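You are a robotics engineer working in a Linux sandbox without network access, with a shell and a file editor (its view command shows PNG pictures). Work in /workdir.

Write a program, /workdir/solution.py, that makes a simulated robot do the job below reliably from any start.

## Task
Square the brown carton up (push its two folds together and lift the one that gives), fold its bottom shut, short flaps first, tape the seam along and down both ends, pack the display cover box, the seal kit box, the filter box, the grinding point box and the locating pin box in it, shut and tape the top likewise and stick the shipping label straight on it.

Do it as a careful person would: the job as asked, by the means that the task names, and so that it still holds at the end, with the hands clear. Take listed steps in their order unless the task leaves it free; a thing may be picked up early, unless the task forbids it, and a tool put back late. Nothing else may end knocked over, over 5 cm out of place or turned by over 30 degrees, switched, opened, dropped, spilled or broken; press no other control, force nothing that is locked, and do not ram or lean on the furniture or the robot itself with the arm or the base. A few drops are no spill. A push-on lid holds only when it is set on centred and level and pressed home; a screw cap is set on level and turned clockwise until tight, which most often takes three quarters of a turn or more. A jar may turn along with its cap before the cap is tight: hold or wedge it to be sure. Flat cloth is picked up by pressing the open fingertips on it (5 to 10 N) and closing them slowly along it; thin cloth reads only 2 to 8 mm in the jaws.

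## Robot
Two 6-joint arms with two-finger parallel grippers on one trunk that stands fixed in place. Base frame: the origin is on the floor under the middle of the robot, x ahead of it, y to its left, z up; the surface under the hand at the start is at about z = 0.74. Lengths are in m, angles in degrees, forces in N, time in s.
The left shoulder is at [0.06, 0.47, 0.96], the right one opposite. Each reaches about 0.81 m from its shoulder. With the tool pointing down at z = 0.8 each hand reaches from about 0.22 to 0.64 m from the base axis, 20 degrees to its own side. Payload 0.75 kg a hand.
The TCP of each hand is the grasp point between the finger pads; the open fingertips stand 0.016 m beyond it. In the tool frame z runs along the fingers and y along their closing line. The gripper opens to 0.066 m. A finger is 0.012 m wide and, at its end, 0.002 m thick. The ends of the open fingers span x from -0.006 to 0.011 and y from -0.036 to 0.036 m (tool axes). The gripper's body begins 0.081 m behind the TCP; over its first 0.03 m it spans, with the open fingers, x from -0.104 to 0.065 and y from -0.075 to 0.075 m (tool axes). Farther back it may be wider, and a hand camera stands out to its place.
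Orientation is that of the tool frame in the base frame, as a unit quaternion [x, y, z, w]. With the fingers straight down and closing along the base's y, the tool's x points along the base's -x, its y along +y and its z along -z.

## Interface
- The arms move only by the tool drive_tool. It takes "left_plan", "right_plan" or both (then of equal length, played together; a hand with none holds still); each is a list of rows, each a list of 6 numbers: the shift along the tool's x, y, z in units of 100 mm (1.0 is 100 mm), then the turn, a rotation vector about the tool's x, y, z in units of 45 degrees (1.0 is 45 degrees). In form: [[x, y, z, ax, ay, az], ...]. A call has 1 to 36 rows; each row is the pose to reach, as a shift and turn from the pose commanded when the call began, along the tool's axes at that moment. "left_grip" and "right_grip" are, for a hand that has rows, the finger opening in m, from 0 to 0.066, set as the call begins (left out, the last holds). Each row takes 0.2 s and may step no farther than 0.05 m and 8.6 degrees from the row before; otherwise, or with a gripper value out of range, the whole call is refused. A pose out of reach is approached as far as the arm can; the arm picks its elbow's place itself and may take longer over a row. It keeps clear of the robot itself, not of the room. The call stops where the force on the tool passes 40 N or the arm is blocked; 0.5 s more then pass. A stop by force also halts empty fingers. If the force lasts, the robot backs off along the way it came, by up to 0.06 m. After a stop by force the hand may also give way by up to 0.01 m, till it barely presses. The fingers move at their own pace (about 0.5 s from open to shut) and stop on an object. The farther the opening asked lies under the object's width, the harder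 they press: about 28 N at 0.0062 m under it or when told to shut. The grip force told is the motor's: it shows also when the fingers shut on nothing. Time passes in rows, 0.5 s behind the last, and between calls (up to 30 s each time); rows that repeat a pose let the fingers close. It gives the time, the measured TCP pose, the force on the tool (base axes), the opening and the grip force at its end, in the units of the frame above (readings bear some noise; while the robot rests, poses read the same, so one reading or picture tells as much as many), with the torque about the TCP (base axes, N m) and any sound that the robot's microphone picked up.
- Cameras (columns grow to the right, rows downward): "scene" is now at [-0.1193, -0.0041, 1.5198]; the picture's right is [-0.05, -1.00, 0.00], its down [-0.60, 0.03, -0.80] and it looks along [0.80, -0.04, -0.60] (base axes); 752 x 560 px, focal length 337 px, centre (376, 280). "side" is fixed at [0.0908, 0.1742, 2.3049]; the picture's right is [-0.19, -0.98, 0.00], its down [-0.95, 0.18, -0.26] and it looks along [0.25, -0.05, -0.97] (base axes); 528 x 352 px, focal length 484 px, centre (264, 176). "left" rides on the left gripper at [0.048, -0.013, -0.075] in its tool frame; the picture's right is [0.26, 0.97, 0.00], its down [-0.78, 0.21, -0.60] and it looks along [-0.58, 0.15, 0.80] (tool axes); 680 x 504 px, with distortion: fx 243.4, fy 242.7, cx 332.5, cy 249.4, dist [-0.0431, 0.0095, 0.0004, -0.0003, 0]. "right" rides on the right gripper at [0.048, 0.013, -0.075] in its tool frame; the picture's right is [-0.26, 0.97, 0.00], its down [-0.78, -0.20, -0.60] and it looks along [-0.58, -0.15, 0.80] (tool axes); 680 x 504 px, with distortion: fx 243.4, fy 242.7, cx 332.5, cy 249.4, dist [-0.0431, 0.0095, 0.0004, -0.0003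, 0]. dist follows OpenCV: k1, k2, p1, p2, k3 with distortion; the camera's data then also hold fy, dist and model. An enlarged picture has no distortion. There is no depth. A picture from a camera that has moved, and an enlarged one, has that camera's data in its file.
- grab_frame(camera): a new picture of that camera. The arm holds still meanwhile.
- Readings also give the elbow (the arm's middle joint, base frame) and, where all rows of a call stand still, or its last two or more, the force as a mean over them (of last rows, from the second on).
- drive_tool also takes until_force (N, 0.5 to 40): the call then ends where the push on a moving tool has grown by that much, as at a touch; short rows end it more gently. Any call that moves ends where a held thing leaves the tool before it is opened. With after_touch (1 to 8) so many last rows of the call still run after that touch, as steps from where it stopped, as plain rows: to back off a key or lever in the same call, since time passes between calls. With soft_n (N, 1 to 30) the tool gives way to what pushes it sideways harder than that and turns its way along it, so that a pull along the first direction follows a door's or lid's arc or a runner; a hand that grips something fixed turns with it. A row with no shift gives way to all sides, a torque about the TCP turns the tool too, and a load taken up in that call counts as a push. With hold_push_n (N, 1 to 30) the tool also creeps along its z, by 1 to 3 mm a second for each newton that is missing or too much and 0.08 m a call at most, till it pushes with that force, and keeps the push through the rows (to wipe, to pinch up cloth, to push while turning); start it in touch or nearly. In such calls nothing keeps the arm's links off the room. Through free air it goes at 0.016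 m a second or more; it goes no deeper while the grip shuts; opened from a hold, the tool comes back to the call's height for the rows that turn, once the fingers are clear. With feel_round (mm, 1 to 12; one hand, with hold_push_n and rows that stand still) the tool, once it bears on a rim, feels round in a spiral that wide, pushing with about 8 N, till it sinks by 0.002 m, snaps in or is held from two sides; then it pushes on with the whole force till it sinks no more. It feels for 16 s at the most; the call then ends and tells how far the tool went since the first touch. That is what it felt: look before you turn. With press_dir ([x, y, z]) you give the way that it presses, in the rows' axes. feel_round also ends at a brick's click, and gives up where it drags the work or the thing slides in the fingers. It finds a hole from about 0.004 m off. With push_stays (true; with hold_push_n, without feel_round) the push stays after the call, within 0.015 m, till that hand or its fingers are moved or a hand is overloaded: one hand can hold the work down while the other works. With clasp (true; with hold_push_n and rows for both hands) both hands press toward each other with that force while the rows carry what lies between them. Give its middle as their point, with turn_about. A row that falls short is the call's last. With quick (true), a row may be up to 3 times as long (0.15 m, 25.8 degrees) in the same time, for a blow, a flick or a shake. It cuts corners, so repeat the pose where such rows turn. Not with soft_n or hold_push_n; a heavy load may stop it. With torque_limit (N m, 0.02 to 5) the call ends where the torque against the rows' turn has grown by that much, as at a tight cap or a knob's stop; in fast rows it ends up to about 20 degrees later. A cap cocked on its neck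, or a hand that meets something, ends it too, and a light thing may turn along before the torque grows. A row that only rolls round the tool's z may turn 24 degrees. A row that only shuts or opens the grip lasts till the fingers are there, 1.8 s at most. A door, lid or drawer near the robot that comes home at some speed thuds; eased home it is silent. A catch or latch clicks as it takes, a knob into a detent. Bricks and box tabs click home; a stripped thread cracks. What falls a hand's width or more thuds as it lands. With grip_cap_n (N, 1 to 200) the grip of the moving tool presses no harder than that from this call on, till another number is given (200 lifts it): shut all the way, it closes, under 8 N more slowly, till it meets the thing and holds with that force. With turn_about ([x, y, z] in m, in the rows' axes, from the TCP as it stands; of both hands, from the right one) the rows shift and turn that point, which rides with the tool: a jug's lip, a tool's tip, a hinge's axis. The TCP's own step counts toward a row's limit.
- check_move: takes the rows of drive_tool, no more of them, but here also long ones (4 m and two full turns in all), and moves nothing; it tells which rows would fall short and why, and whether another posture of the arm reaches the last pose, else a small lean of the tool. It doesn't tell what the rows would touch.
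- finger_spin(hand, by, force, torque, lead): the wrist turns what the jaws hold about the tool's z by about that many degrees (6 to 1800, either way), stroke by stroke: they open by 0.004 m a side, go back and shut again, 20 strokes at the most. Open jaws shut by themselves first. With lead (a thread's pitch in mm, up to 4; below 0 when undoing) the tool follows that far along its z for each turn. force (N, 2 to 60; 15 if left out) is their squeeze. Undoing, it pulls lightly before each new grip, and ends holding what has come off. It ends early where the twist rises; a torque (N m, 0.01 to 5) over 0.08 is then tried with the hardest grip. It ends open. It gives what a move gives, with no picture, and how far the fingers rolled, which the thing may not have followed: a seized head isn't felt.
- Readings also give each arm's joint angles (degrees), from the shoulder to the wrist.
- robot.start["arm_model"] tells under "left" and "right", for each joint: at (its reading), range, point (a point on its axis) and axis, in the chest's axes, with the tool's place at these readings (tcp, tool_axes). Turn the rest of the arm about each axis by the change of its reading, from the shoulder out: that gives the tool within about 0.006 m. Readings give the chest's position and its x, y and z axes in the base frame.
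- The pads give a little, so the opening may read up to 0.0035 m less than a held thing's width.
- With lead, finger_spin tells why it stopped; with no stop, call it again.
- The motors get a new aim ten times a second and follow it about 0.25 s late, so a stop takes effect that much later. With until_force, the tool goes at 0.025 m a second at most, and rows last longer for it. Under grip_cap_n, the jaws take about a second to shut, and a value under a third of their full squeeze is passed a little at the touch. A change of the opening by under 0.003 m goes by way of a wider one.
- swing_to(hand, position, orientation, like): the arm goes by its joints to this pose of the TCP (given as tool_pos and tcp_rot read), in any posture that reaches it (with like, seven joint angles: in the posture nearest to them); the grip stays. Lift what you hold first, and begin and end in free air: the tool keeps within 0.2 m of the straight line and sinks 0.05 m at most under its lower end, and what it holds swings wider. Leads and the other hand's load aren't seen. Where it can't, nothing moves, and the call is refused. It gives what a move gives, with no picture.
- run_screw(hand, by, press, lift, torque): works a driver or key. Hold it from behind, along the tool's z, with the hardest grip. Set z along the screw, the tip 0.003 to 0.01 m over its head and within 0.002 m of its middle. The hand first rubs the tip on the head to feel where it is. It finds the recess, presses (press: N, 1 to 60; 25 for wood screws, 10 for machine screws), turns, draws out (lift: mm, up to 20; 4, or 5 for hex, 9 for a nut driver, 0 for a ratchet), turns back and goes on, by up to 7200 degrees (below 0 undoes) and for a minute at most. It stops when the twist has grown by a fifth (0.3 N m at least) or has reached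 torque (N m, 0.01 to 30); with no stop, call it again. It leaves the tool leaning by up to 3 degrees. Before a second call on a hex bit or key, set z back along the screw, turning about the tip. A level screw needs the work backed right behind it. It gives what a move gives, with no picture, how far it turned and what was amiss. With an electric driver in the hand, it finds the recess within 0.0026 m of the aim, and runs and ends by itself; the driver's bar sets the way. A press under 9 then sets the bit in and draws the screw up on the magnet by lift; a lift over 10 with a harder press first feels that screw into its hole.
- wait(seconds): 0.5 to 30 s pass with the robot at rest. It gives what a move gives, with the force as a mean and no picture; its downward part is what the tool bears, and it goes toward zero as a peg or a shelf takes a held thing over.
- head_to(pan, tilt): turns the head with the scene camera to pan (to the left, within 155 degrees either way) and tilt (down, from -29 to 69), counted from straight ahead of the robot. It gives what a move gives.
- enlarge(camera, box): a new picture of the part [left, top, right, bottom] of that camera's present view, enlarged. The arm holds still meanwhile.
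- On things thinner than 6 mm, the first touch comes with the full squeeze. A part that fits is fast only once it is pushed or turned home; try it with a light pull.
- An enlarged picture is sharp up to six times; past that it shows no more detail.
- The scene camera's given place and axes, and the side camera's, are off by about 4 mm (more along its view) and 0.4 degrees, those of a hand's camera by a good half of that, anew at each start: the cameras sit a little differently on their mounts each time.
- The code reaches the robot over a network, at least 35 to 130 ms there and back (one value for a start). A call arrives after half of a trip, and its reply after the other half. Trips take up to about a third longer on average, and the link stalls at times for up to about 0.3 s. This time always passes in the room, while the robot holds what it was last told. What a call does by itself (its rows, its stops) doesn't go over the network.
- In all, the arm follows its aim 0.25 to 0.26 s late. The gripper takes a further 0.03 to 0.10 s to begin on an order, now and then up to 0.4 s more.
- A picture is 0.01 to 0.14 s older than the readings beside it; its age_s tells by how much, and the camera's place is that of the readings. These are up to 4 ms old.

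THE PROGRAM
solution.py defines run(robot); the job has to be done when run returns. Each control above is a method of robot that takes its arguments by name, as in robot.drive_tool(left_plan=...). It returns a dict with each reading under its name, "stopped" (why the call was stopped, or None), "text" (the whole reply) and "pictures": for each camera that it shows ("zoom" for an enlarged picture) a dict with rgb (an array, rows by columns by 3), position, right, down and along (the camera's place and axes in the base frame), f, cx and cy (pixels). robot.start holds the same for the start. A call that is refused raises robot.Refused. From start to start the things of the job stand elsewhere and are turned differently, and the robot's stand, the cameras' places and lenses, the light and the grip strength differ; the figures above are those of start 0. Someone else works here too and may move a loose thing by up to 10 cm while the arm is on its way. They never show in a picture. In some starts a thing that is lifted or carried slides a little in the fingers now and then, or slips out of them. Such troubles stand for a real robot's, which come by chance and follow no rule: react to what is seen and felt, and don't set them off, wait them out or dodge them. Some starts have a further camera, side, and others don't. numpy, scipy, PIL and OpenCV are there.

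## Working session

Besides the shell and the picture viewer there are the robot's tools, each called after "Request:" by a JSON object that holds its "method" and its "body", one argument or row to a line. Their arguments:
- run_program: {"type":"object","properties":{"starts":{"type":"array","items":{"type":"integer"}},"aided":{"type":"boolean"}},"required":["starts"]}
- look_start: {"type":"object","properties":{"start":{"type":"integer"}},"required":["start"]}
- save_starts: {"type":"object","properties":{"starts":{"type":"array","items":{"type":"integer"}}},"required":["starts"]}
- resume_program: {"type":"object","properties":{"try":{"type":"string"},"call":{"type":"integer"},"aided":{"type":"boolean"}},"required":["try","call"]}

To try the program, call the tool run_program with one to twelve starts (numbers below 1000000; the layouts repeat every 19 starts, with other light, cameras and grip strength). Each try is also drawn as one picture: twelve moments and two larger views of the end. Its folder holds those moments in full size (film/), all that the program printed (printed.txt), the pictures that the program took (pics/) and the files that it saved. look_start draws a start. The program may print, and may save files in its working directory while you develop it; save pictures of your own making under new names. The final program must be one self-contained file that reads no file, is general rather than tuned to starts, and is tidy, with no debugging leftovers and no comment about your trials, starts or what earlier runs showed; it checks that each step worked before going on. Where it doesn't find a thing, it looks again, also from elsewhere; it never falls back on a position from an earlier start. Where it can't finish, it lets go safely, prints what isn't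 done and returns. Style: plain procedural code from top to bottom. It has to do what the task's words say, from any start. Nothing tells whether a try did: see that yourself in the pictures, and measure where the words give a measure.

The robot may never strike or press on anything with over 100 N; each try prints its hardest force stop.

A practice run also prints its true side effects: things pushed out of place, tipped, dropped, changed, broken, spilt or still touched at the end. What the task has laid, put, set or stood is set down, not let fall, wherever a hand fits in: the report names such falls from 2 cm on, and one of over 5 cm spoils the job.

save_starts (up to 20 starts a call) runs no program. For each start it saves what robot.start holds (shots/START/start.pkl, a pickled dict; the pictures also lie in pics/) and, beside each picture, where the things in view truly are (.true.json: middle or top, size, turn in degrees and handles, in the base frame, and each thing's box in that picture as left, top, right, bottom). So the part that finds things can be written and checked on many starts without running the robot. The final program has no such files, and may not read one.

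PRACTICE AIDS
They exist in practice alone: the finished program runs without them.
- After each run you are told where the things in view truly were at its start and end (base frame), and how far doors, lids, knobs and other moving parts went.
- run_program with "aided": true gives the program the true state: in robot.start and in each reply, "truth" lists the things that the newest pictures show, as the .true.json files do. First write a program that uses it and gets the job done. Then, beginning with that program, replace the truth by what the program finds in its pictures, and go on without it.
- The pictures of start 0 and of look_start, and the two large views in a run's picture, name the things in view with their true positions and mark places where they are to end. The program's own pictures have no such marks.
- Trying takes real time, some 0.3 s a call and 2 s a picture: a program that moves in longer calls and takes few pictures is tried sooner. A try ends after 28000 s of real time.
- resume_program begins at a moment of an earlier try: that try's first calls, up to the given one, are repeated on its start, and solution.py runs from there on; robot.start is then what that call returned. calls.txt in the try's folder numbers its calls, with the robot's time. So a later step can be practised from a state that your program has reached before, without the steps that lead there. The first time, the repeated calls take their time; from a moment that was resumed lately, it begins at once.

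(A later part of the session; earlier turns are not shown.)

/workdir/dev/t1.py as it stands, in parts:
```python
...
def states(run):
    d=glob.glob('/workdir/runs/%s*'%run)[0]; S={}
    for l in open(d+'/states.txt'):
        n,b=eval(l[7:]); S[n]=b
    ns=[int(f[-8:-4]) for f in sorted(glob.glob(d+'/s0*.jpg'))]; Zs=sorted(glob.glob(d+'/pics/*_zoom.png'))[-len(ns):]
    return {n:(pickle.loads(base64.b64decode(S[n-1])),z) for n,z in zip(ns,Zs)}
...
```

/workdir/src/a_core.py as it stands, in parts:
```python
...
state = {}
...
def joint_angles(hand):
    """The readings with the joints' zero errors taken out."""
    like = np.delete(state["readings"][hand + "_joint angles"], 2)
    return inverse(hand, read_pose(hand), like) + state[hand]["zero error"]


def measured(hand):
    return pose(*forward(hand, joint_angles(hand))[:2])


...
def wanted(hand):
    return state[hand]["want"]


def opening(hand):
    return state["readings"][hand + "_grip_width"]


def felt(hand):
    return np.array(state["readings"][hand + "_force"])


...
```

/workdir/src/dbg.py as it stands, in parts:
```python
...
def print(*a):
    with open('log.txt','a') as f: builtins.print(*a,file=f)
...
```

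```bash
cd /workdir; cat src/a_core.py src/b_dims.py
```

```text
"""Square a flat carton, tape its bottom, pack five boxes, tape its top and label it."""
import cv2
import numpy as np
from scipy import ndimage, optimize
from scipy.spatial.transform import Rotation

X, Y, Z = np.eye(3)
NO_PUSH = np.zeros(3)
HANDS = ("left", "right")
SIDE = {"left": 1.0, "right": -1.0}
TABLE = 0.74
TIP = np.array([0.005, 0, 0.016])        # the fingertips in the tool frame

state = {}


class Trouble(Exception):
    """A step did not work and the job cannot go on."""


# ---------------------------------------------------------------- geometry

def vec(*values):
    return np.array(values, float)


def unit(v):
    return np.asarray(v, float) / np.linalg.norm(v)


def sin(degrees):
    return np.sin(np.radians(degrees))


def cos(degrees):
    return np.cos(np.radians(degrees))


def heading(v):
    return np.degrees(np.arctan2(v[1], v[0]))


def level(degrees):
    return vec(cos(degrees), sin(degrees), 0)


def wrap(degrees, period=360):
    return (degrees + period / 2) % period - period / 2


def rot(axis, degrees):
    return Rotation.from_rotvec(unit(axis) * np.radians(degrees)).as_matrix()


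def angle_between(a, b):
    return np.degrees(Rotation.from_matrix(a.T @ b).magnitude())


def frame(z, y):
    """Tool axes with the fingers along z, closing as nearly along y as can be."""
    z = unit(z)
    y = unit(y - z * (y @ z))
    return np.column_stack([np.cross(y, z), y, z])


def aim(azimuth, pitch, roll=0.0):
    """Tool axes with the fingers toward an azimuth, pitched below the horizontal."""
    return rot(Z, azimuth) @ rot(Y, pitch) @ rot(X, roll) @ rot(Y, 90)


def pose(position, axes, push=NO_PUSH):
    """A TCP pose, with the force that the hand is to exert there."""
    return np.asarray(position, float), axes, np.asarray(push, float)


def tip_at(point, axes, push=NO_PUSH):
    return pose(point - axes @ TIP, axes, push)


def tip_of(target):
    return target[0] + target[1] @ TIP


def shifted(start, shift, push=NO_PUSH):
    return pose(start[0] + shift, start[1], push)


def turned(start, centre, turn, shift=0.0):
    return pose(centre + shift + turn @ (start[0] - centre), turn @ start[1], turn @ start[2])


def blend(a, b, k):
    turn = Rotation.from_matrix(a[1].T @ b[1]).as_rotvec()
    return a[0] + k * (b[0] - a[0]), a[1] @ Rotation.from_rotvec(k * turn).as_matrix(), a[2] + k * (b[2] - a[2])


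# ---------------------------------------------------------------- the arms

SHOULDER = vec(0.06, -0.47, 0.96)
UPPER_ARM, FOREARM, WRIST_TO_TCP = vec(0.0595, 0, 0.3), 0.3, 0.1997
JOINT_LOW, JOINT_HIGH = vec(-175, -104, 2, -175, -105, -175), vec(175, 70, 178, 175, 126, 175)
STIFFNESS = vec(78, 260, 210, 70, 130, 25)          # N m / rad
SAG, SAG_PER_LEVER = vec(0, -0.3, 0.6, 0, 0, 0), vec(0, -2.65, 0, -2.6, -1.8, 0)
FRICTION, FRICTION_PER_LEVER = vec(0.26, 0, 0.42, 0.19, 0.16, 0.3), vec(0, 1.5, 0, 0, 0, 0)
FLANGE = rot(Y, 90)
REACH = 0.575                                       # shoulder to wrist, elbow still bent


def mirror(hand):
    return np.diag([1.0, -SIDE[hand], 1.0])


def forward(hand, q):
    """TCP position and axes for six joint angles, and each joint's place and axis."""
    m = mirror(hand)
    place, axes, joints = SHOULDER, np.eye(3), []
    links = (0 * X, UPPER_ARM, FOREARM * X, 0 * X, 0 * X, WRIST_TO_TCP * X)
    for axis, angle, link in zip((Z, Y, Y, X, Y, X), q - vec(0, 0, 90, 0, 0, 0), links):
        joints.append((m @ place, -SIDE[hand] * m @ axes @ axis))
        axes = axes @ rot(axis, angle)
        place = place + axes @ link
    return m @ place, m @ axes @ FLANGE @ m, joints


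def wrist_reach(hand, target):
    return np.linalg.norm(target[0] - WRIST_TO_TCP * target[1][:, 2] - mirror(hand) @ SHOULDER)


def within_reach(hand, target):
    """The pose, leaned about its fingertips toward the shoulder as far as the arm needs."""
    tip = tip_of(target)
    axis = np.cross(-target[1][:, 2], mirror(hand) @ SHOULDER - tip)
    for lean in range(60):
        leaned = tip_at(tip, rot(axis, lean) @ target[1], target[2])
        if wrist_reach(hand, leaned) < REACH:
            break
    return leaned


def easy_line(hand, point, line):
    """Of a line's two directions, the one that twists the wrist less."""
    return line if np.cross(Z, point - mirror(hand) @ SHOULDER) @ line > 0 else -line


def inverse(hand, target, like=None):
    """Joint angles for a pose; of the two wrist postures the one nearer to like."""
    m = mirror(hand)
    axes = m @ target[1] @ m
    wrist = m @ target[0] - WRIST_TO_TCP * axes[:, 2] - SHOULDER
    upper = np.linalg.norm(UPPER_ARM)
    span = np.clip(np.linalg.norm(wrist), 0.05, upper + FOREARM - 1e-4)
    rise = np.arctan2(wrist[2], np.hypot(wrist[0], wrist[1]))
    upper_rise = np.degrees(rise + np.arccos((upper ** 2 + span ** 2 - FOREARM ** 2) / (2 * upper * span)))
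    fore_rise = np.degrees(rise - np.arccos((FOREARM ** 2 + span ** 2 - upper ** 2) / (2 * FOREARM * span)))
    shoulder = np.degrees(np.arctan2(UPPER_ARM[2], UPPER_ARM[0])) - upper_rise
    w = (rot(Z, heading(wrist)) @ rot(Y, -fore_rise)).T @ axes @ FLANGE.T
    roll, bend, twist = np.degrees([np.arctan2(w[1, 0], -w[2, 0]), np.arccos(np.clip(w[0, 0], -1, 1)),
                                    np.arctan2(w[0, 1], w[0, 2])])
    if like is not None and abs(wrap(roll - like[3])) > 90:
        roll, bend, twist = wrap(roll + 180), -bend, wrap(twist + 180)
    return vec(heading(wrist), shoulder, 90 - fore_rise - shoulder, roll, bend, twist)


def torques(joints, point, force):
    return np.array([np.cross(point - place, force) @ axis for place, axis in joints])


def read_pose(hand):
    readings = state["readings"]
    return pose(readings[hand + "_tool_pos"], Rotation.from_quat(readings[hand + "_tcp_rot"]).as_matrix())


def joint_angles(hand):
    """The readings with the joints' zero errors taken out."""
    like = np.delete(state["readings"][hand + "_joint angles"], 2)
    return inverse(hand, read_pose(hand), like) + state[hand]["zero error"]


def measured(hand):
    return pose(*forward(hand, joint_angles(hand))[:2])


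def fingertip(hand):
    return tip_of(measured(hand))


def wanted(hand):
    return state[hand]["want"]


def opening(hand):
    return state["readings"][hand + "_grip_width"]


def felt(hand):
    return np.array(state["readings"][hand + "_force"])


def call(name, **arguments):
    reply = getattr(state["robot"], name)(**arguments)
    state["readings"].update({key: value for key, value in reply.items() if key != "pictures"})
    state["sounds"] += str(reply.get("heard") or "")
    return reply


def wait(seconds):
    call("wait", seconds=seconds)


def forget_command(hand):
    """Take the pose that the hand is in as the commanded one."""
    state[hand].update(want=measured(hand), command=read_pose(hand), goal=joint_angles(hand), way=np.zeros(6), trim=np.zeros(6))


def begin(robot):
    state.update(robot=robot, readings={key: value for key, value in robot.start.items() if key != "pictures"})
    state.update({"camera error": np.zeros(6), "sounds": ""})
    state["picture size"] = {name: picture["rgb"].shape[1::-1] for name, picture in robot.start["pictures"].items()}
    for hand in HANDS:
        state[hand] = {"load": None, "contact": TIP, "zero error": np.zeros(6)}
        forget_command(hand)


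def command_for(hand, arm, target):
    """The pose to command so that the soft joints come to rest at target; updates arm."""
    q = inverse(hand, target, arm["goal"])
    position, axes, joints = forward(hand, q)
    lever = torques(joints, position, Z)
    goal = q + np.degrees(torques(joints, position + axes @ arm["contact"], target[2]) / STIFFNESS)
    arm["way"] = np.clip(arm["way"] + wrap(goal - arm["goal"]) / 0.15, -1, 1)
    arm["trim"] = arm["trim"] * np.exp(-np.linalg.norm(target[0] - arm["want"][0]) / 0.25)
    q = goal + arm["trim"] - SAG - SAG_PER_LEVER * lever + arm["way"] * (FRICTION + FRICTION_PER_LEVER * abs(lever))
    if arm["load"]:
        weight, centre = arm["load"]
        q = q + np.degrees(torques(joints, position + axes @ centre, weight * Z) / STIFFNESS)
    arm.update(want=target, goal=goal, command=pose(*forward(hand, q - arm["zero error"])[:2]))


def subdivide(paths, step, turn):
    """Cut paths of equal length into rows that are played together."""
    rows = []
    for i in range(1, len(next(iter(paths.values())))):
        parts = max(max(np.linalg.norm(path[i][0] - path[i - 1][0]) / step,
                        angle_between(path[i][1], path[i - 1][1]) / turn,
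                        np.linalg.norm(path[i][2] - path[i - 1][2]) / 6, 1) for path in paths.values())
        for k in np.linspace(0, 1, int(np.ceil(parts - 1e-6)) + 1)[1:]:
            rows.append({hand: blend(path[i - 1], path[i], k) for hand, path in paths.items()})
    return rows


def move(left=None, right=None, step=0.035, turn=7.0, **options):
    """Lead one or both hands through a pose or a list of poses. Returns why it stopped, or None."""
    paths = {hand: [wanted(hand)] + (path if isinstance(path, list) else [path])
             for hand, path in zip(HANDS, (left, right)) if path is not None}
    length = max(map(len, paths.values()))
    paths = {hand: path + path[-1:] * (length - len(path)) for hand, path in paths.items()}
    arms, rows = {hand: state[hand] for hand in paths}, []
    for targets in subdivide(paths, step, turn):
        before, arms = arms, {hand: dict(arm) for hand, arm in arms.items()}
        for hand in arms:
            command_for(hand, arms[hand], targets[hand])
        commands = subdivide({hand: [before[hand]["command"], arms[hand]["command"]] for hand in arms}, 0.049, 8.5)
        rows += [{hand: dict(arms[hand], command=command[hand]) for hand in arms} for command in commands]
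    while rows:
        batch, rows = rows[:36], rows[36:]
        plans = {}
        for hand in paths:
            position, axes, _ = state[hand]["command"]
            plans[hand + "_plan"] = [
                np.r_[axes.T @ (row[hand]["command"][0] - position) / 0.1,
                      Rotation.from_matrix(axes.T @ row[hand]["command"][1]).as_rotvec(degrees=True) / 45].tolist()
                for row in batch]
        reply = call("drive_tool", **plans, **options)
        if reply["stopped"] or "out of reach" in reply["text"]:
            for hand in paths:
                forget_command(hand)
                if not reply["stopped"]:
                    command_for(hand, state[hand], measured(hand))
            return reply["stopped"] or "out of reach"
        state.update(batch[-1])
    return None


def move_both(poses, **options):
    """Like move, for a list of {hand: pose}."""
    return move(**{hand: [each[hand] for each in poses] for hand in poses[0]}, **options)


def settle(*hands, tolerance=0.002):
    """Take out what is left between the wanted and the measured pose of free hands."""
    off = [hand for hand in hands if np.linalg.norm(measured(hand)[0] - wanted(hand)[0]) > tolerance]
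    for hand in off:
        arm = state[hand]
        error = wrap(arm["goal"] - inverse(hand, measured(hand), arm["goal"]))
        arm.update(trim=arm["trim"] + error, way=np.clip(arm["way"] + error / 0.15, -1, 1))
    if off:
        move(**{hand: wanted(hand) for hand in off})


def shift(hand, by, **options):
    return move(**{hand: shifted(wanted(hand), by)}, **options)


def grip(hand, width, **options):
    return move(**{hand: wanted(hand), hand + "_grip": width}, **options)


def swing(hand, target, like=None, detour=True):
    """Go to a pose by the joints; this also makes the commanded pose known exactly."""
    q = inverse(hand, target, like)
    arm = dict(state[hand], goal=q, way=np.sign(q - joint_angles(hand)), trim=np.zeros(6))
    command_for(hand, arm, target)
    try:
        stopped = call("swing_to", hand=hand, position=arm["command"][0].tolist(), like=np.insert(q, 2, 0).tolist(),
                       orientation=Rotation.from_matrix(arm["command"][1]).as_quat().tolist())["stopped"]
    except state["robot"].Refused as refusal:
        note('REFUSED', refusal, q.round(), target[0])
        if not detour:
            raise Trouble(f"the {hand} arm finds no way")
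        swing(hand, parking(hand), detour=False)
        return swing(hand, target, like, detour=False)
    state[hand] = arm
    if stopped:
        forget_command(hand)
    return stopped


def parking(hand):
    return pose(vec(0.36, 0.56 * SIDE[hand], 1.02), frame(-Z, Y))


def park(*hands):
    for hand in hands or HANDS:
        swing(hand, parking(hand))


# ---------------------------------------------------------------- the carton

LENGTH, WIDTH, HEIGHT = 0.227, 0.1575, 0.103        # outside, squared up
LONG_FLAP, SHORT_FLAP, CARD = 0.076, 0.066, 0.0035
WORK_HEADING = -25                      # of the seam while it is taped
SPREAD = -60                            # where the top's long flaps rest during packing
```

```bash
cd /workdir; cat src/dbg.py src/z_run.py
```

```text
# ================================================================ DEV
import builtins, pickle, base64, json
np.set_printoptions(precision=4, suppress=True, linewidth=200)
A=vec
def print(*a):
    with open('log.txt','a') as f: builtins.print(*a,file=f)
RESUMES=[]
DEV={'n':0,'truth':None}
def _dump():
    st={k:v for k,v in state.items() if k not in('robot',)}
    st['readings']={k:v for k,v in state['readings'].items() if k not in('truth','text','arm_model')}
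    st['readings']={k:v for k,v in st['readings'].items() if 'times' not in k}
    with open('states.txt','a') as f: f.write('RESUME=(%d,%r)\n'%(DEV['n'],base64.b64encode(pickle.dumps(st)).decode()))
_call=call
def call(name,**kw):
    _dump(); r=_call(name,**kw); DEV['n']+=1
    if r.get('truth') is not None and r.get('pictures'): DEV['truth']=r['truth']
    if r.get('stopped'): print('STOP',DEV['n'],name,r['stopped'])
    if 'out of reach' in r['text'] or 'stopped in row' in r['text']: print('  SHORT',DEV['n'],[l for l in r['text'].split('\n') if 'out of reach' in l or 'stopped in row' in l])
    h=[l for l in r['text'].split('\n') if l.startswith('heard')]
    if h and 'rip' not in h[0]: print('  ',DEV['n'],h[0])
    return r
_begin=begin
def begin(robot):
    _begin(robot); DEV['truth']=robot.start.get('truth')
    if RESUMES:
        ss=[(n,pickle.loads(base64.b64decode(b))) for n,b in RESUMES]
        DEV['n'],st=min(ss,key=lambda s:sum(np.linalg.norm(np.subtract(s[1]['readings'][k],robot.start[k])) for k in('left_tool_pos','right_tool_pos','time')))
        if 'cmd' in st:
            state['readings']={**st['last'],**state['readings']}
            for h in HANDS: state[h]['command']=pose(*st['cmd'][h])
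            state['view']=st.get('view')
        else: state.update(st)
        state['picture size']={'left':(680,504),'right':(680,504),'scene':(752,560)}
def mark(name): _dump(); print('MARK',name,DEV['n'],'t',state['readings']['time'])
def thing(n):
    for t in DEV['truth'] or []:
        if t['name']==n: return t
def dproject(pic,P):
    d=np.asarray(P,float)-pic['position']
    return np.stack([pic['cx']+pic['f']*(d@pic['right'])/(d@pic['along']),pic['cy']+pic['f']*(d@pic['down'])/(d@pic['along'])],-1)
def dzoom(P,rad):
    return look_at(np.asarray(P),rad)
    pic=state['view']; c=dproject(pic,P); h=pic['f']*rad/((np.asarray(P)-pic['position'])@pic['along'])
    H,W=560,752
    box=[max(0,c[0]-h*W/H),max(0,c[1]-h),min(W,c[0]+h*W/H),min(H,c[1]+h)]
    return call('enlarge',camera='scene',box=[int(round(v)) for v in box])['pictures']['zoom']
def cart(tag=''):
    o={}
    for t in DEV['truth'] or []:
        n=t['name']
        if n=='brown carton': o['C']=(t['centre'],t['yaw'],t['tilt'])
        elif n.startswith('brown carton') and 'now' in t: o[''.join(w[0] for w in n.split()[2:]).replace('f','F',1) if n.split()[2]=='front' else ''.join(w[0] for w in n.split()[2:])]=t['now']
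    print(tag,' '.join('%s=%s'%kv for kv in sorted(o.items())))
def rep(tag='',hands=HANDS):
    for h in ([hands] if isinstance(hands,str) else hands):
        p,R,_=measured(h); c,C,_=wanted(h)
        print(tag,h[0],'tip',fingertip(h).round(3),'err',((p-c)*1000).round(),'rot',np.degrees(Rotation.from_matrix(R@C.T).as_rotvec()).round(1),'F',felt(h).round(),'w',opening(h),'q',joint_angles(h).round(0))
def see(t="",C=(0.42,0.0,0.87),r=0.2): rep(t); dzoom(A(*C),r); cart()
def tbox():
    t=thing('brown carton inside'); return A(*t['top'][:2],0.0),-level(t['yaw'])

def gun_true(tag=''):
    g=thing('red tape gun'); p,R,_=measured('right')
    if g is None: print(tag,'no gun'); return
    if 'handles' not in g: print(tag,g); return
    h=A(*g['handles'][0]); d=A(*g['centre'])-h; v=-R[:,1]
    for i in range(3):
        u=unit(d-0.017*v); v=unit(v-u*(u@v))
    G=np.column_stack([u,v,np.cross(u,v)])
    print(tag,'roller',(h+G@ROLLER).round(3),'u',u.round(2),'yaw',g['yaw'],'tilt',g['tilt'],'gam',np.degrees(np.arctan2(-R[:,2]@G[:,2],R[:,2]@u)).round(1),'g',(G.T@(p-h)).round(3),'pry',np.degrees(np.arcsin(-u@R[:,1])).round(1),'w',opening('right'))
    return h,G
def gunframe(t,al):
    u=-(cos(al)*t+sin(al)*Z); w=np.cross(Z,t); return np.column_stack([u,np.cross(w,u),w])
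def gun_set(r,G):
    state['gun']=(r,G); state['right'].update(contact=r,load=(4.5,r+G@(A(0.12,0.005,0)-ROLLER)))
def gun_cal(tag='cal'):
    h,G=gun_true(tag); p,R,_=measured('right'); gun_set(R.T@(h+G@ROLLER-p),R.T@G)
def gun_tool(Pr,t,al,push=NO_PUSH):
    r,G=state['gun']; R=gunframe(t,al)@G.T; return pose(Pr-R@r,R,push)
def tcarton():
    f=thing('brown carton'); l=level(f['yaw']); w=np.cross(Z,l); c=A(*f['centre'])
    o=[A(*t['centre']) for t in DEV['truth'] if t['name'].startswith('brown carton') and 'centre' in t]
    w=w*np.sign(w@(np.mean(o,0)-c)); b=thing('brown carton back wall')
    c=(c+A(*b['centre']))/2 if b else c+0.077*w
    return c*[1,1,0],(l if l[0]<0 else -l)
def glook(tag,C,t,P=None,r=0.19):
    dzoom(roller_place()*0.7+0.3*C+0.04*Z,r); o=gun_true(tag); w=np.cross(Z,t)
    if o: d=o[0]+o[1]@ROLLER-C; print('   s %.3f lat %.3f z %.3f'%(d@t,d@w,d[2]),'al %.0f'%np.degrees(np.arctan2(-o[1][2,0],-o[1][:,0]@t)),'F',felt('right'),'err',((measured('right')[0]-wanted('right')[0])*1000).round())
def roller_read():
    p,R,_=measured('right'); return p+R@state['gun'][0]

def note(*a): print(*a)
SK={'n':0}
def sketch(pic,shape,p):
    im=pic['rgb'].copy(); e,q=shape(np.array([p],float)); P=spread_along(e[0],16); v=in_sight(pic['position'],P,q[0])
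    for u in project(pic,P[v]): cv2.circle(im,(int(u[0]-0.5),int(u[1]-0.5)),1,(0,255,255),-1)
    cv2.putText(im,str(DEV['n']),(5,30),0,1,(255,255,255),2); cv2.imwrite('s%04d.jpg'%DEV['n'],im[:,:,::-1])
def true_gun():
    "handle and axes from the truth: u from centre-handle, w from the tilt"
    g=thing('red tape gun')
    if not g or 'handles' not in g: return None
    h=A(*g['handles'][0]); d=A(*g['centre'])-h; G0=measured('right')[1]@state['gun'][0]
    def res(r):
        G=Rotation.from_rotvec(r,degrees=True).as_matrix()@G0
        return np.r_[(G@A(0.093,0.017,0)-d)/0.0007,(np.degrees(np.arccos(np.clip(G[2,2],-1,1)))-g['tilt'])/0.4,wrap(heading(G[:,0])-g['yaw'])*np.hypot(*G[:2,0])/0.4,r/30]
    r=optimize.least_squares(res,np.zeros(3)).x
    return h,Rotation.from_rotvec(r,degrees=True).as_matrix()@G0
def gstate(tag,top,run):
    def desc(P,G):
        w=np.cross(Z,run); d=P-top
        return '%.0f %.0f %.0f r%.0f y%.0f n%.0f'%(1000*d@run,1000*d@w,1000*d[2],np.degrees(np.arctan2(-G[2,0],-G[:,0]@run)),np.degrees(np.arcsin(G[:,2]@run)),np.degrees(np.arcsin(G[2,2])))
    t=true_gun(); R=measured('right')[1]; G=state['gun'][0]
    print('G',tag,desc(roller_place(),R@G),'|',t and desc(t[0]+t[1]@ROLLER,t[1]),'| tw%.0f dr%.0f'%(np.degrees(np.arctan2(G[0,1],-G[1,1])),np.degrees(np.arctan2(G[2,0],-G[2,2]))))

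def glk():
    C,al=state['carton']; top=C+top_height()*Z; pic=look_at(roller_place()+0.03*Z,0.17); cv2.imwrite('s%04d.jpg'%DEV['n'],pic['rgb'][:,:,::-1]); gstate('*',top,-al)

def glook2():
    C,al=state['carton']; pic=look_at(C+0.82*Z,0.17); cv2.imwrite('s%04d.jpg'%DEV['n'],pic['rgb'][:,:,::-1]); cart('     ')
    t=thing('brown carton inside')
    for n in BOXES:
        b=thing(n)
        if b and t:
            d=A(*b['centre'])-A(*t['top']); a=level(t['yaw']); a=a*np.sign(a[0])
            if np.hypot(*d[:2])<0.14: print('     ',n,'%.0f %.0f z%.0f'%(1000*d@a,1000*d@np.cross(Z,a),1000*(b['centre'][2]-TABLE)),'yaw',wrap(b['yaw']-t['yaw'],90),'tilt',b.get('tilt'))

def lk(tag,hold,hand='left',r=0.12):
    pic=look_at(tip_of(hold)+0.03*hold[1][:,2]+0.02*Z,r); cv2.imwrite('s%04d.jpg'%DEV['n'],pic['rgb'][:,:,::-1]); rep(tag,hand)
    t=thing('shipping label'); print('    L',t and {k:v for k,v in t.items() if k not in('name','box','size')})
    pic=call('grab_frame',camera=hand)['pictures'][hand]; cv2.imwrite('s%04d.jpg'%DEV['n'],pic['rgb'][:,:,::-1])
def lk2(tag):
    C,al=state['carton']; pic=look_at(C+0.85*Z+0.03*np.cross(Z,al),0.13); cv2.imwrite('s%04d.jpg'%DEV['n'],pic['rgb'][:,:,::-1]); rep(tag)
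    t=thing('shipping label')
    if t: d=A(*t['centre'])-C; print('    L %.0f %.0f'%(1000*d@al,1000*d@np.cross(Z,al)),{k:v for k,v in t.items() if k not in('name','box','size')})


# ---------------------------------------------------------------- the job

def shut_short_flaps(tilts, long_flaps):
    for _ in range(3):
        fold_short_flaps(*state["carton"], top_height(), tilts)
        park()
        if min(find_carton((85, 85, long_flaps, long_flaps))[:2]) > 68:
            return
    raise Trouble("the short flaps do not stay down")


def shut_bottom():
    stand_bottom_up(); mark('stood')
    shut_short_flaps((45, 45), 0); mark('short')
    turn_by_flap(work_place(-0.03), level(WORK_HEADING))
    find_carton((85, 85, 0, 0))
    fold_long_flaps(*state["carton"], top_height(), 0)


def pack():
    turn_over(work_place(0.01), level(WORK_HEADING)); mark('over')
    spread_long_flaps(*state["carton"])
    park()
    if max(find_carton((0, 0, SPREAD, SPREAD))[2:]) > SPREAD + 20:
        raise Trouble("the long flaps do not stay open")
    mark('spread')
    pack_boxes()


def shut_top():
    find_carton((0, 0, SPREAD, SPREAD))
    shut_short_flaps((35, 15), SPREAD); mark('short')
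    fold_long_flaps(*state["carton"], top_height(), SPREAD)


def let_go():
    """Lay the gun down if it is held, and take the hands out of the way."""
    if state["right"]["load"] and holds_gun():
        shift("right", 0.08 * Z)
        put_gun_back()
    for hand in HANDS:
        state[hand].update(contact=TIP, load=None)
        forget_command(hand)
        move(**{hand: over(hand, wanted(hand), 1.0)})
    park()


STEPS = (("finding the things", get_ready), ("squaring up", square_up), ("shutting the bottom", shut_bottom),
         ("taping the bottom", tape_seam), ("packing", pack), ("shutting the top", shut_top),
         ("taping the top", tape_seam), ("labelling", stick_label))


def run(robot):
    begin(robot)
    for done, (name, step) in enumerate(STEPS):
        try:
            step(); mark(name); cart()
        except (Trouble, robot.Refused) as trouble:
            print(f"Stopped: {trouble}. Not done: {', '.join(name for name, _ in STEPS[done:])}.")
            try:
                let_go()
            except (Trouble, robot.Refused):
                print("The hands could not be taken away.")
            return
```

```bash
cd /workdir; cat dev/t1.py; cat > dev/t2.py <<'E'
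exec(open('dev/t1.py').read())
import re,pickle,base64,sys
def st(run,n):
    for l in open(f'runs/{run}/states.txt'):
        if l.startswith(f'RESUME=({n},'):
            return pickle.loads(base64.b64decode(eval(l[7:])[1]))
for run,ns in (('079_start22',range(145,156)),('079_start31',range(146,155))):
    for n in ns:
        state.update(st(run,n)); p,R,_=measured('right'); c,C,_=wanted('right')
        print(n,((p-c)*1000).round(),np.degrees(Rotation.from_matrix(R@C.T).as_rotvec()).round(1),joint_angles('right').round(1),(joint_angles('right')-state['right']['goal']).round(1),felt('right').round(),opening('right'),state['readings']['right_finger_force'])
E
python3 dev/t2.py; sed -n 145,156p runs/079_start22/calls.txt | cut -c1-150
```

```text
import sys,time,glob; sys.path.insert(0,'/workdir/dev')
from util import load
exec(''.join(open(f).read() for f in sorted(glob.glob('/workdir/src/[a-z]_*.py'))))
np.set_printoptions(precision=4,suppress=True,linewidth=200)
from PIL import Image
def draw(pic,shape,p,col=(0,255,255),im=None):
    im=pic['rgb'].copy() if im is None else im
    e,q=shape(np.array([p],float)); P=spread_along(e[0],20); v=in_sight(pic['position'],P,q[0])
    for u in project(pic,P[v]): cv2.circle(im,(int(u[0]-0.5),int(u[1]-0.5)),0,col,-1)
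    return im
def mont(ims,cols=3,s=0.8,out='/tmp/a.png'):
    ims=[cv2.resize(i,None,fx=s,fy=s,interpolation=cv2.INTER_AREA) for i in ims]; h=max(i.shape[0] for i in ims); w=max(i.shape[1] for i in ims)
    M=np.zeros((h*(-(-len(ims)//cols)),w*cols,3),np.uint8)
    for k,i in enumerate(ims): M[k//cols*h:k//cols*h+i.shape[0],k%cols*w:k%cols*w+i.shape[1]]=i
    Image.fromarray(M).save(out)
def L(run,n): return load(glob.glob('/workdir/runs/%03d_*/pics/%03d_*.png'%(run,n))[0])
import json
def truth(path):
    return {x['name']:x for x in json.load(open(path))['things']}
def shot(i):
    T={}
    for c in ('side','left','right','scene'):
        for f in glob.glob(f'/workdir/shots/{i}/pics/000_{c}.true.json'): T.update(truth(f))
    return load(f'/workdir/shots/{i}/pics/000_scene.png'),T
import pickle
def data(d):
    out={}
    with open(d+'/data.pkl','rb') as f:
        while True:
            try: tag,pic,rd,tr=pickle.load(f)
            except EOFError: return out
            out[tag]=(pic,rd,{t['name']:t for t in tr or []})
def crop_look(pic,point,radius):
    "offline stand-in for look_at: enlarge part of a saved picture"
    size=vec(752,560); half=min(pic['f']*radius/((point-pic['position'])@pic['along']),280)*size/size[1]; mid=np.clip(project(pic,point),half,size-half); k=280/half[1]; o=mid-half
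    M=np.array([[k,0,-(o[0]-0.5)*k-0.5],[0,k,-(o[1]-0.5)*k-0.5]])
    return dict(pic,rgb=cv2.warpAffine(pic['rgb'],M,(752,560),flags=cv2.INTER_CUBIC),f=pic['f']*k,cx=(pic['cx']-o[0])*k,cy=(pic['cy']-o[1])*k)
SKS=[]
def note(*a): pass
def sketch(pic,shape,p): SKS.append(draw(pic,shape,p))
import base64
def states(run):
    d=glob.glob('/workdir/runs/%s*'%run)[0]; S={}
    for l in open(d+'/states.txt'):
        n,b=eval(l[7:]); S[n]=b
    ns=[int(f[-8:-4]) for f in sorted(glob.glob(d+'/s0*.jpg'))]; Zs=sorted(glob.glob(d+'/pics/*_zoom.png'))[-len(ns):]
    return {n:(pickle.loads(base64.b64decode(S[n-1])),z) for n,z in zip(ns,Zs)}
def gstate(*a): pass
145 [-4. -2. -0.] [ 0.2 -0.4  0.1] [ 21.4  49.2  16.7   0.  113.6 -49.7] [-0.  -1.9  3.4  0.  -1.9 -0.2] [ 7.  3. -4.] 0.0218 28.0
146 [-17.  -7. -10.] [0.2 0.1 0.3] [ 30.5  45.9  15.9  34.1  84.4 -42.3] [ 0.2 -1.3  2.6  0.3 -1.1 -0.7] [-4. -3. -4.] 0.0218 27.1
147 [-17.  -7. -10.] [0.2 0.1 0.3] [ 30.5  45.9  15.9  34.1  84.4 -42.3] [ 0.2 -1.3  2.6  0.3 -1.1 -0.7] [-4. -3. -4.] 0.0218 27.1
148 [-17.  -7. -10.] [0.2 0.1 0.3] [ 30.5  45.9  15.9  34.1  84.4 -42.3] [ 0.2 -1.3  2.6  0.3 -1.1 -0.7] [-4. -3. -4.] 0.0218 27.1
149 [-2. -2. 15.] [ 0.6 -1.3  0.4] [ 31.2  48.4  16.1  33.1  85.8 -40.3] [-0.1  0.2 -3.2  0.1  1.6  0.4] [-4. -3. -4.] 0.0218 27.8
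150 [-2. -2. 15.] [ 0.6 -1.3  0.4] [ 31.2  48.4  16.1  33.1  85.8 -40.3] [-0.1  0.2 -3.2  0.1  1.6  0.4] [-4. -3. -4.] 0.0218 27.8
151 [  3.   1. -19.] [-0.8  1.2 -0.5] [ 31.3  48.3  22.4  32.9  82.4 -41.3] [ 0.   0.1  3.1 -0.1 -1.7 -0.6] [14.  9. -2.] 0.0218 27.2
152 [ -9.   9. -14.] [-0.3  2.2 -0.2] [ 33.6  38.8  39.4  33.8  75.5 -43.4] [-1.8 -0.4  2.8 -1.2 -2.3 -1.7] [19.  8.  1.] 0.0236 28.0
153 [ -9.   9. -14.] [-0.3  2.2 -0.2] [ 33.6  38.8  39.4  33.8  75.5 -43.4] [-1.8 -0.4  2.8 -1.2 -2.3 -1.7] [19.  8.  1.] 0.0236 28.0
154 [ -6.   7. -13.] [-0.7  1.2 -0. ] [ 33.3  38.7  40.4  34.5  73.9 -39.3] [-2.  -0.2  1.9 -1.8 -2.2 -2.2] [15.  6. -2.] 0.0241 28.2
155 [ -6.   7. -13.] [-0.7  1.2 -0. ] [ 33.3  38.7  40.4  34.5  73.9 -39.3] [-2.  -0.2  1.9 -1.8 -2.2 -2.2] [15.  6. -2.] 0.0241 28.2
146 [-1.  2.  2.] [0.2 0.1 0.5] [ 23.7  13.3  77.2   0.3  89.5 -66.7] [ 0.2 -0.  -0.3  0.3  0.3 -0.3] [ 0.  1. -6.] 0.0218 20.8
147 [-4.  4. -1.] [0.1 0.2 0.4] [ 27.5  31.6  40.3  26.   68.7 -34.5] [ 0.5 -0.4  0.8  0.1 -0.3  0. ] [-11.  -6. -10.] 0.0218 21.1
148 [-4.  4. -1.] [0.1 0.2 0.4] [ 27.5  31.6  40.3  26.   68.7 -34.5] [ 0.5 -0.4  0.8  0.1 -0.3  0. ] [-11.  -6. -10.] 0.0218 21.1
149 [-4.  4. -1.] [0.1 0.2 0.4] [ 27.5  31.6  40.3  26.   68.7 -34.5] [ 0.5 -0.4  0.8  0.1 -0.3  0. ] [-11.  -6. -10.] 0.0218 21.1
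150 [-0. -0.  0.] [0.1 0.2 0. ] [ 28.6  29.   54.9  27.1  60.6 -40.9] [-0.1  0.  -0.2  0.1  0.2  0. ] [13.  8. -0.] 0.0218 21.0
151 [-0. -0.  0.] [0.1 0.2 0. ] [ 28.6  29.   54.9  27.1  60.6 -40.9] [-0.1  0.  -0.2  0.1  0.2  0. ] [13.  8. -0.] 0.0218 21.0
152 [-12.  14.   2.] [1.4 1.4 0.3] [ 32.2  26.6  58.5  26.6  58.9 -38. ] [-1.7 -0.3  0.  -1.  -1.  -1. ] [15.  4. -3.] 0.0237 20.9
153 [-12.  14.   2.] [1.4 1.4 0.3] [ 32.2  26.6  58.5  26.6  58.9 -38. ] [-1.7 -0.3  0.  -1.  -1.  -1. ] [15.  4. -3.] 0.0237 20.9
154 [-9. 10.  5.] [0.5 0.6 0.3] [ 31.7  26.5  59.   27.5  57.7 -34.1] [-2.  -0.4 -0.7 -2.  -0.4 -1.1] [10.  1. -3.] 0.0241 21.0
145 209.2 s drive_tool
146 211.8 s drive_tool
147 211.9 s enlarge
148 212.8 s enlarge
149 215.7 s drive_tool
150 215.8 s enlarge
151 217.2 s drive_tool
152 218.6 s drive_tool
153 218.7 s enlarge
154 220.2 s drive_tool
155 220.2 s enlarge
156 221.7 s drive_tool
```

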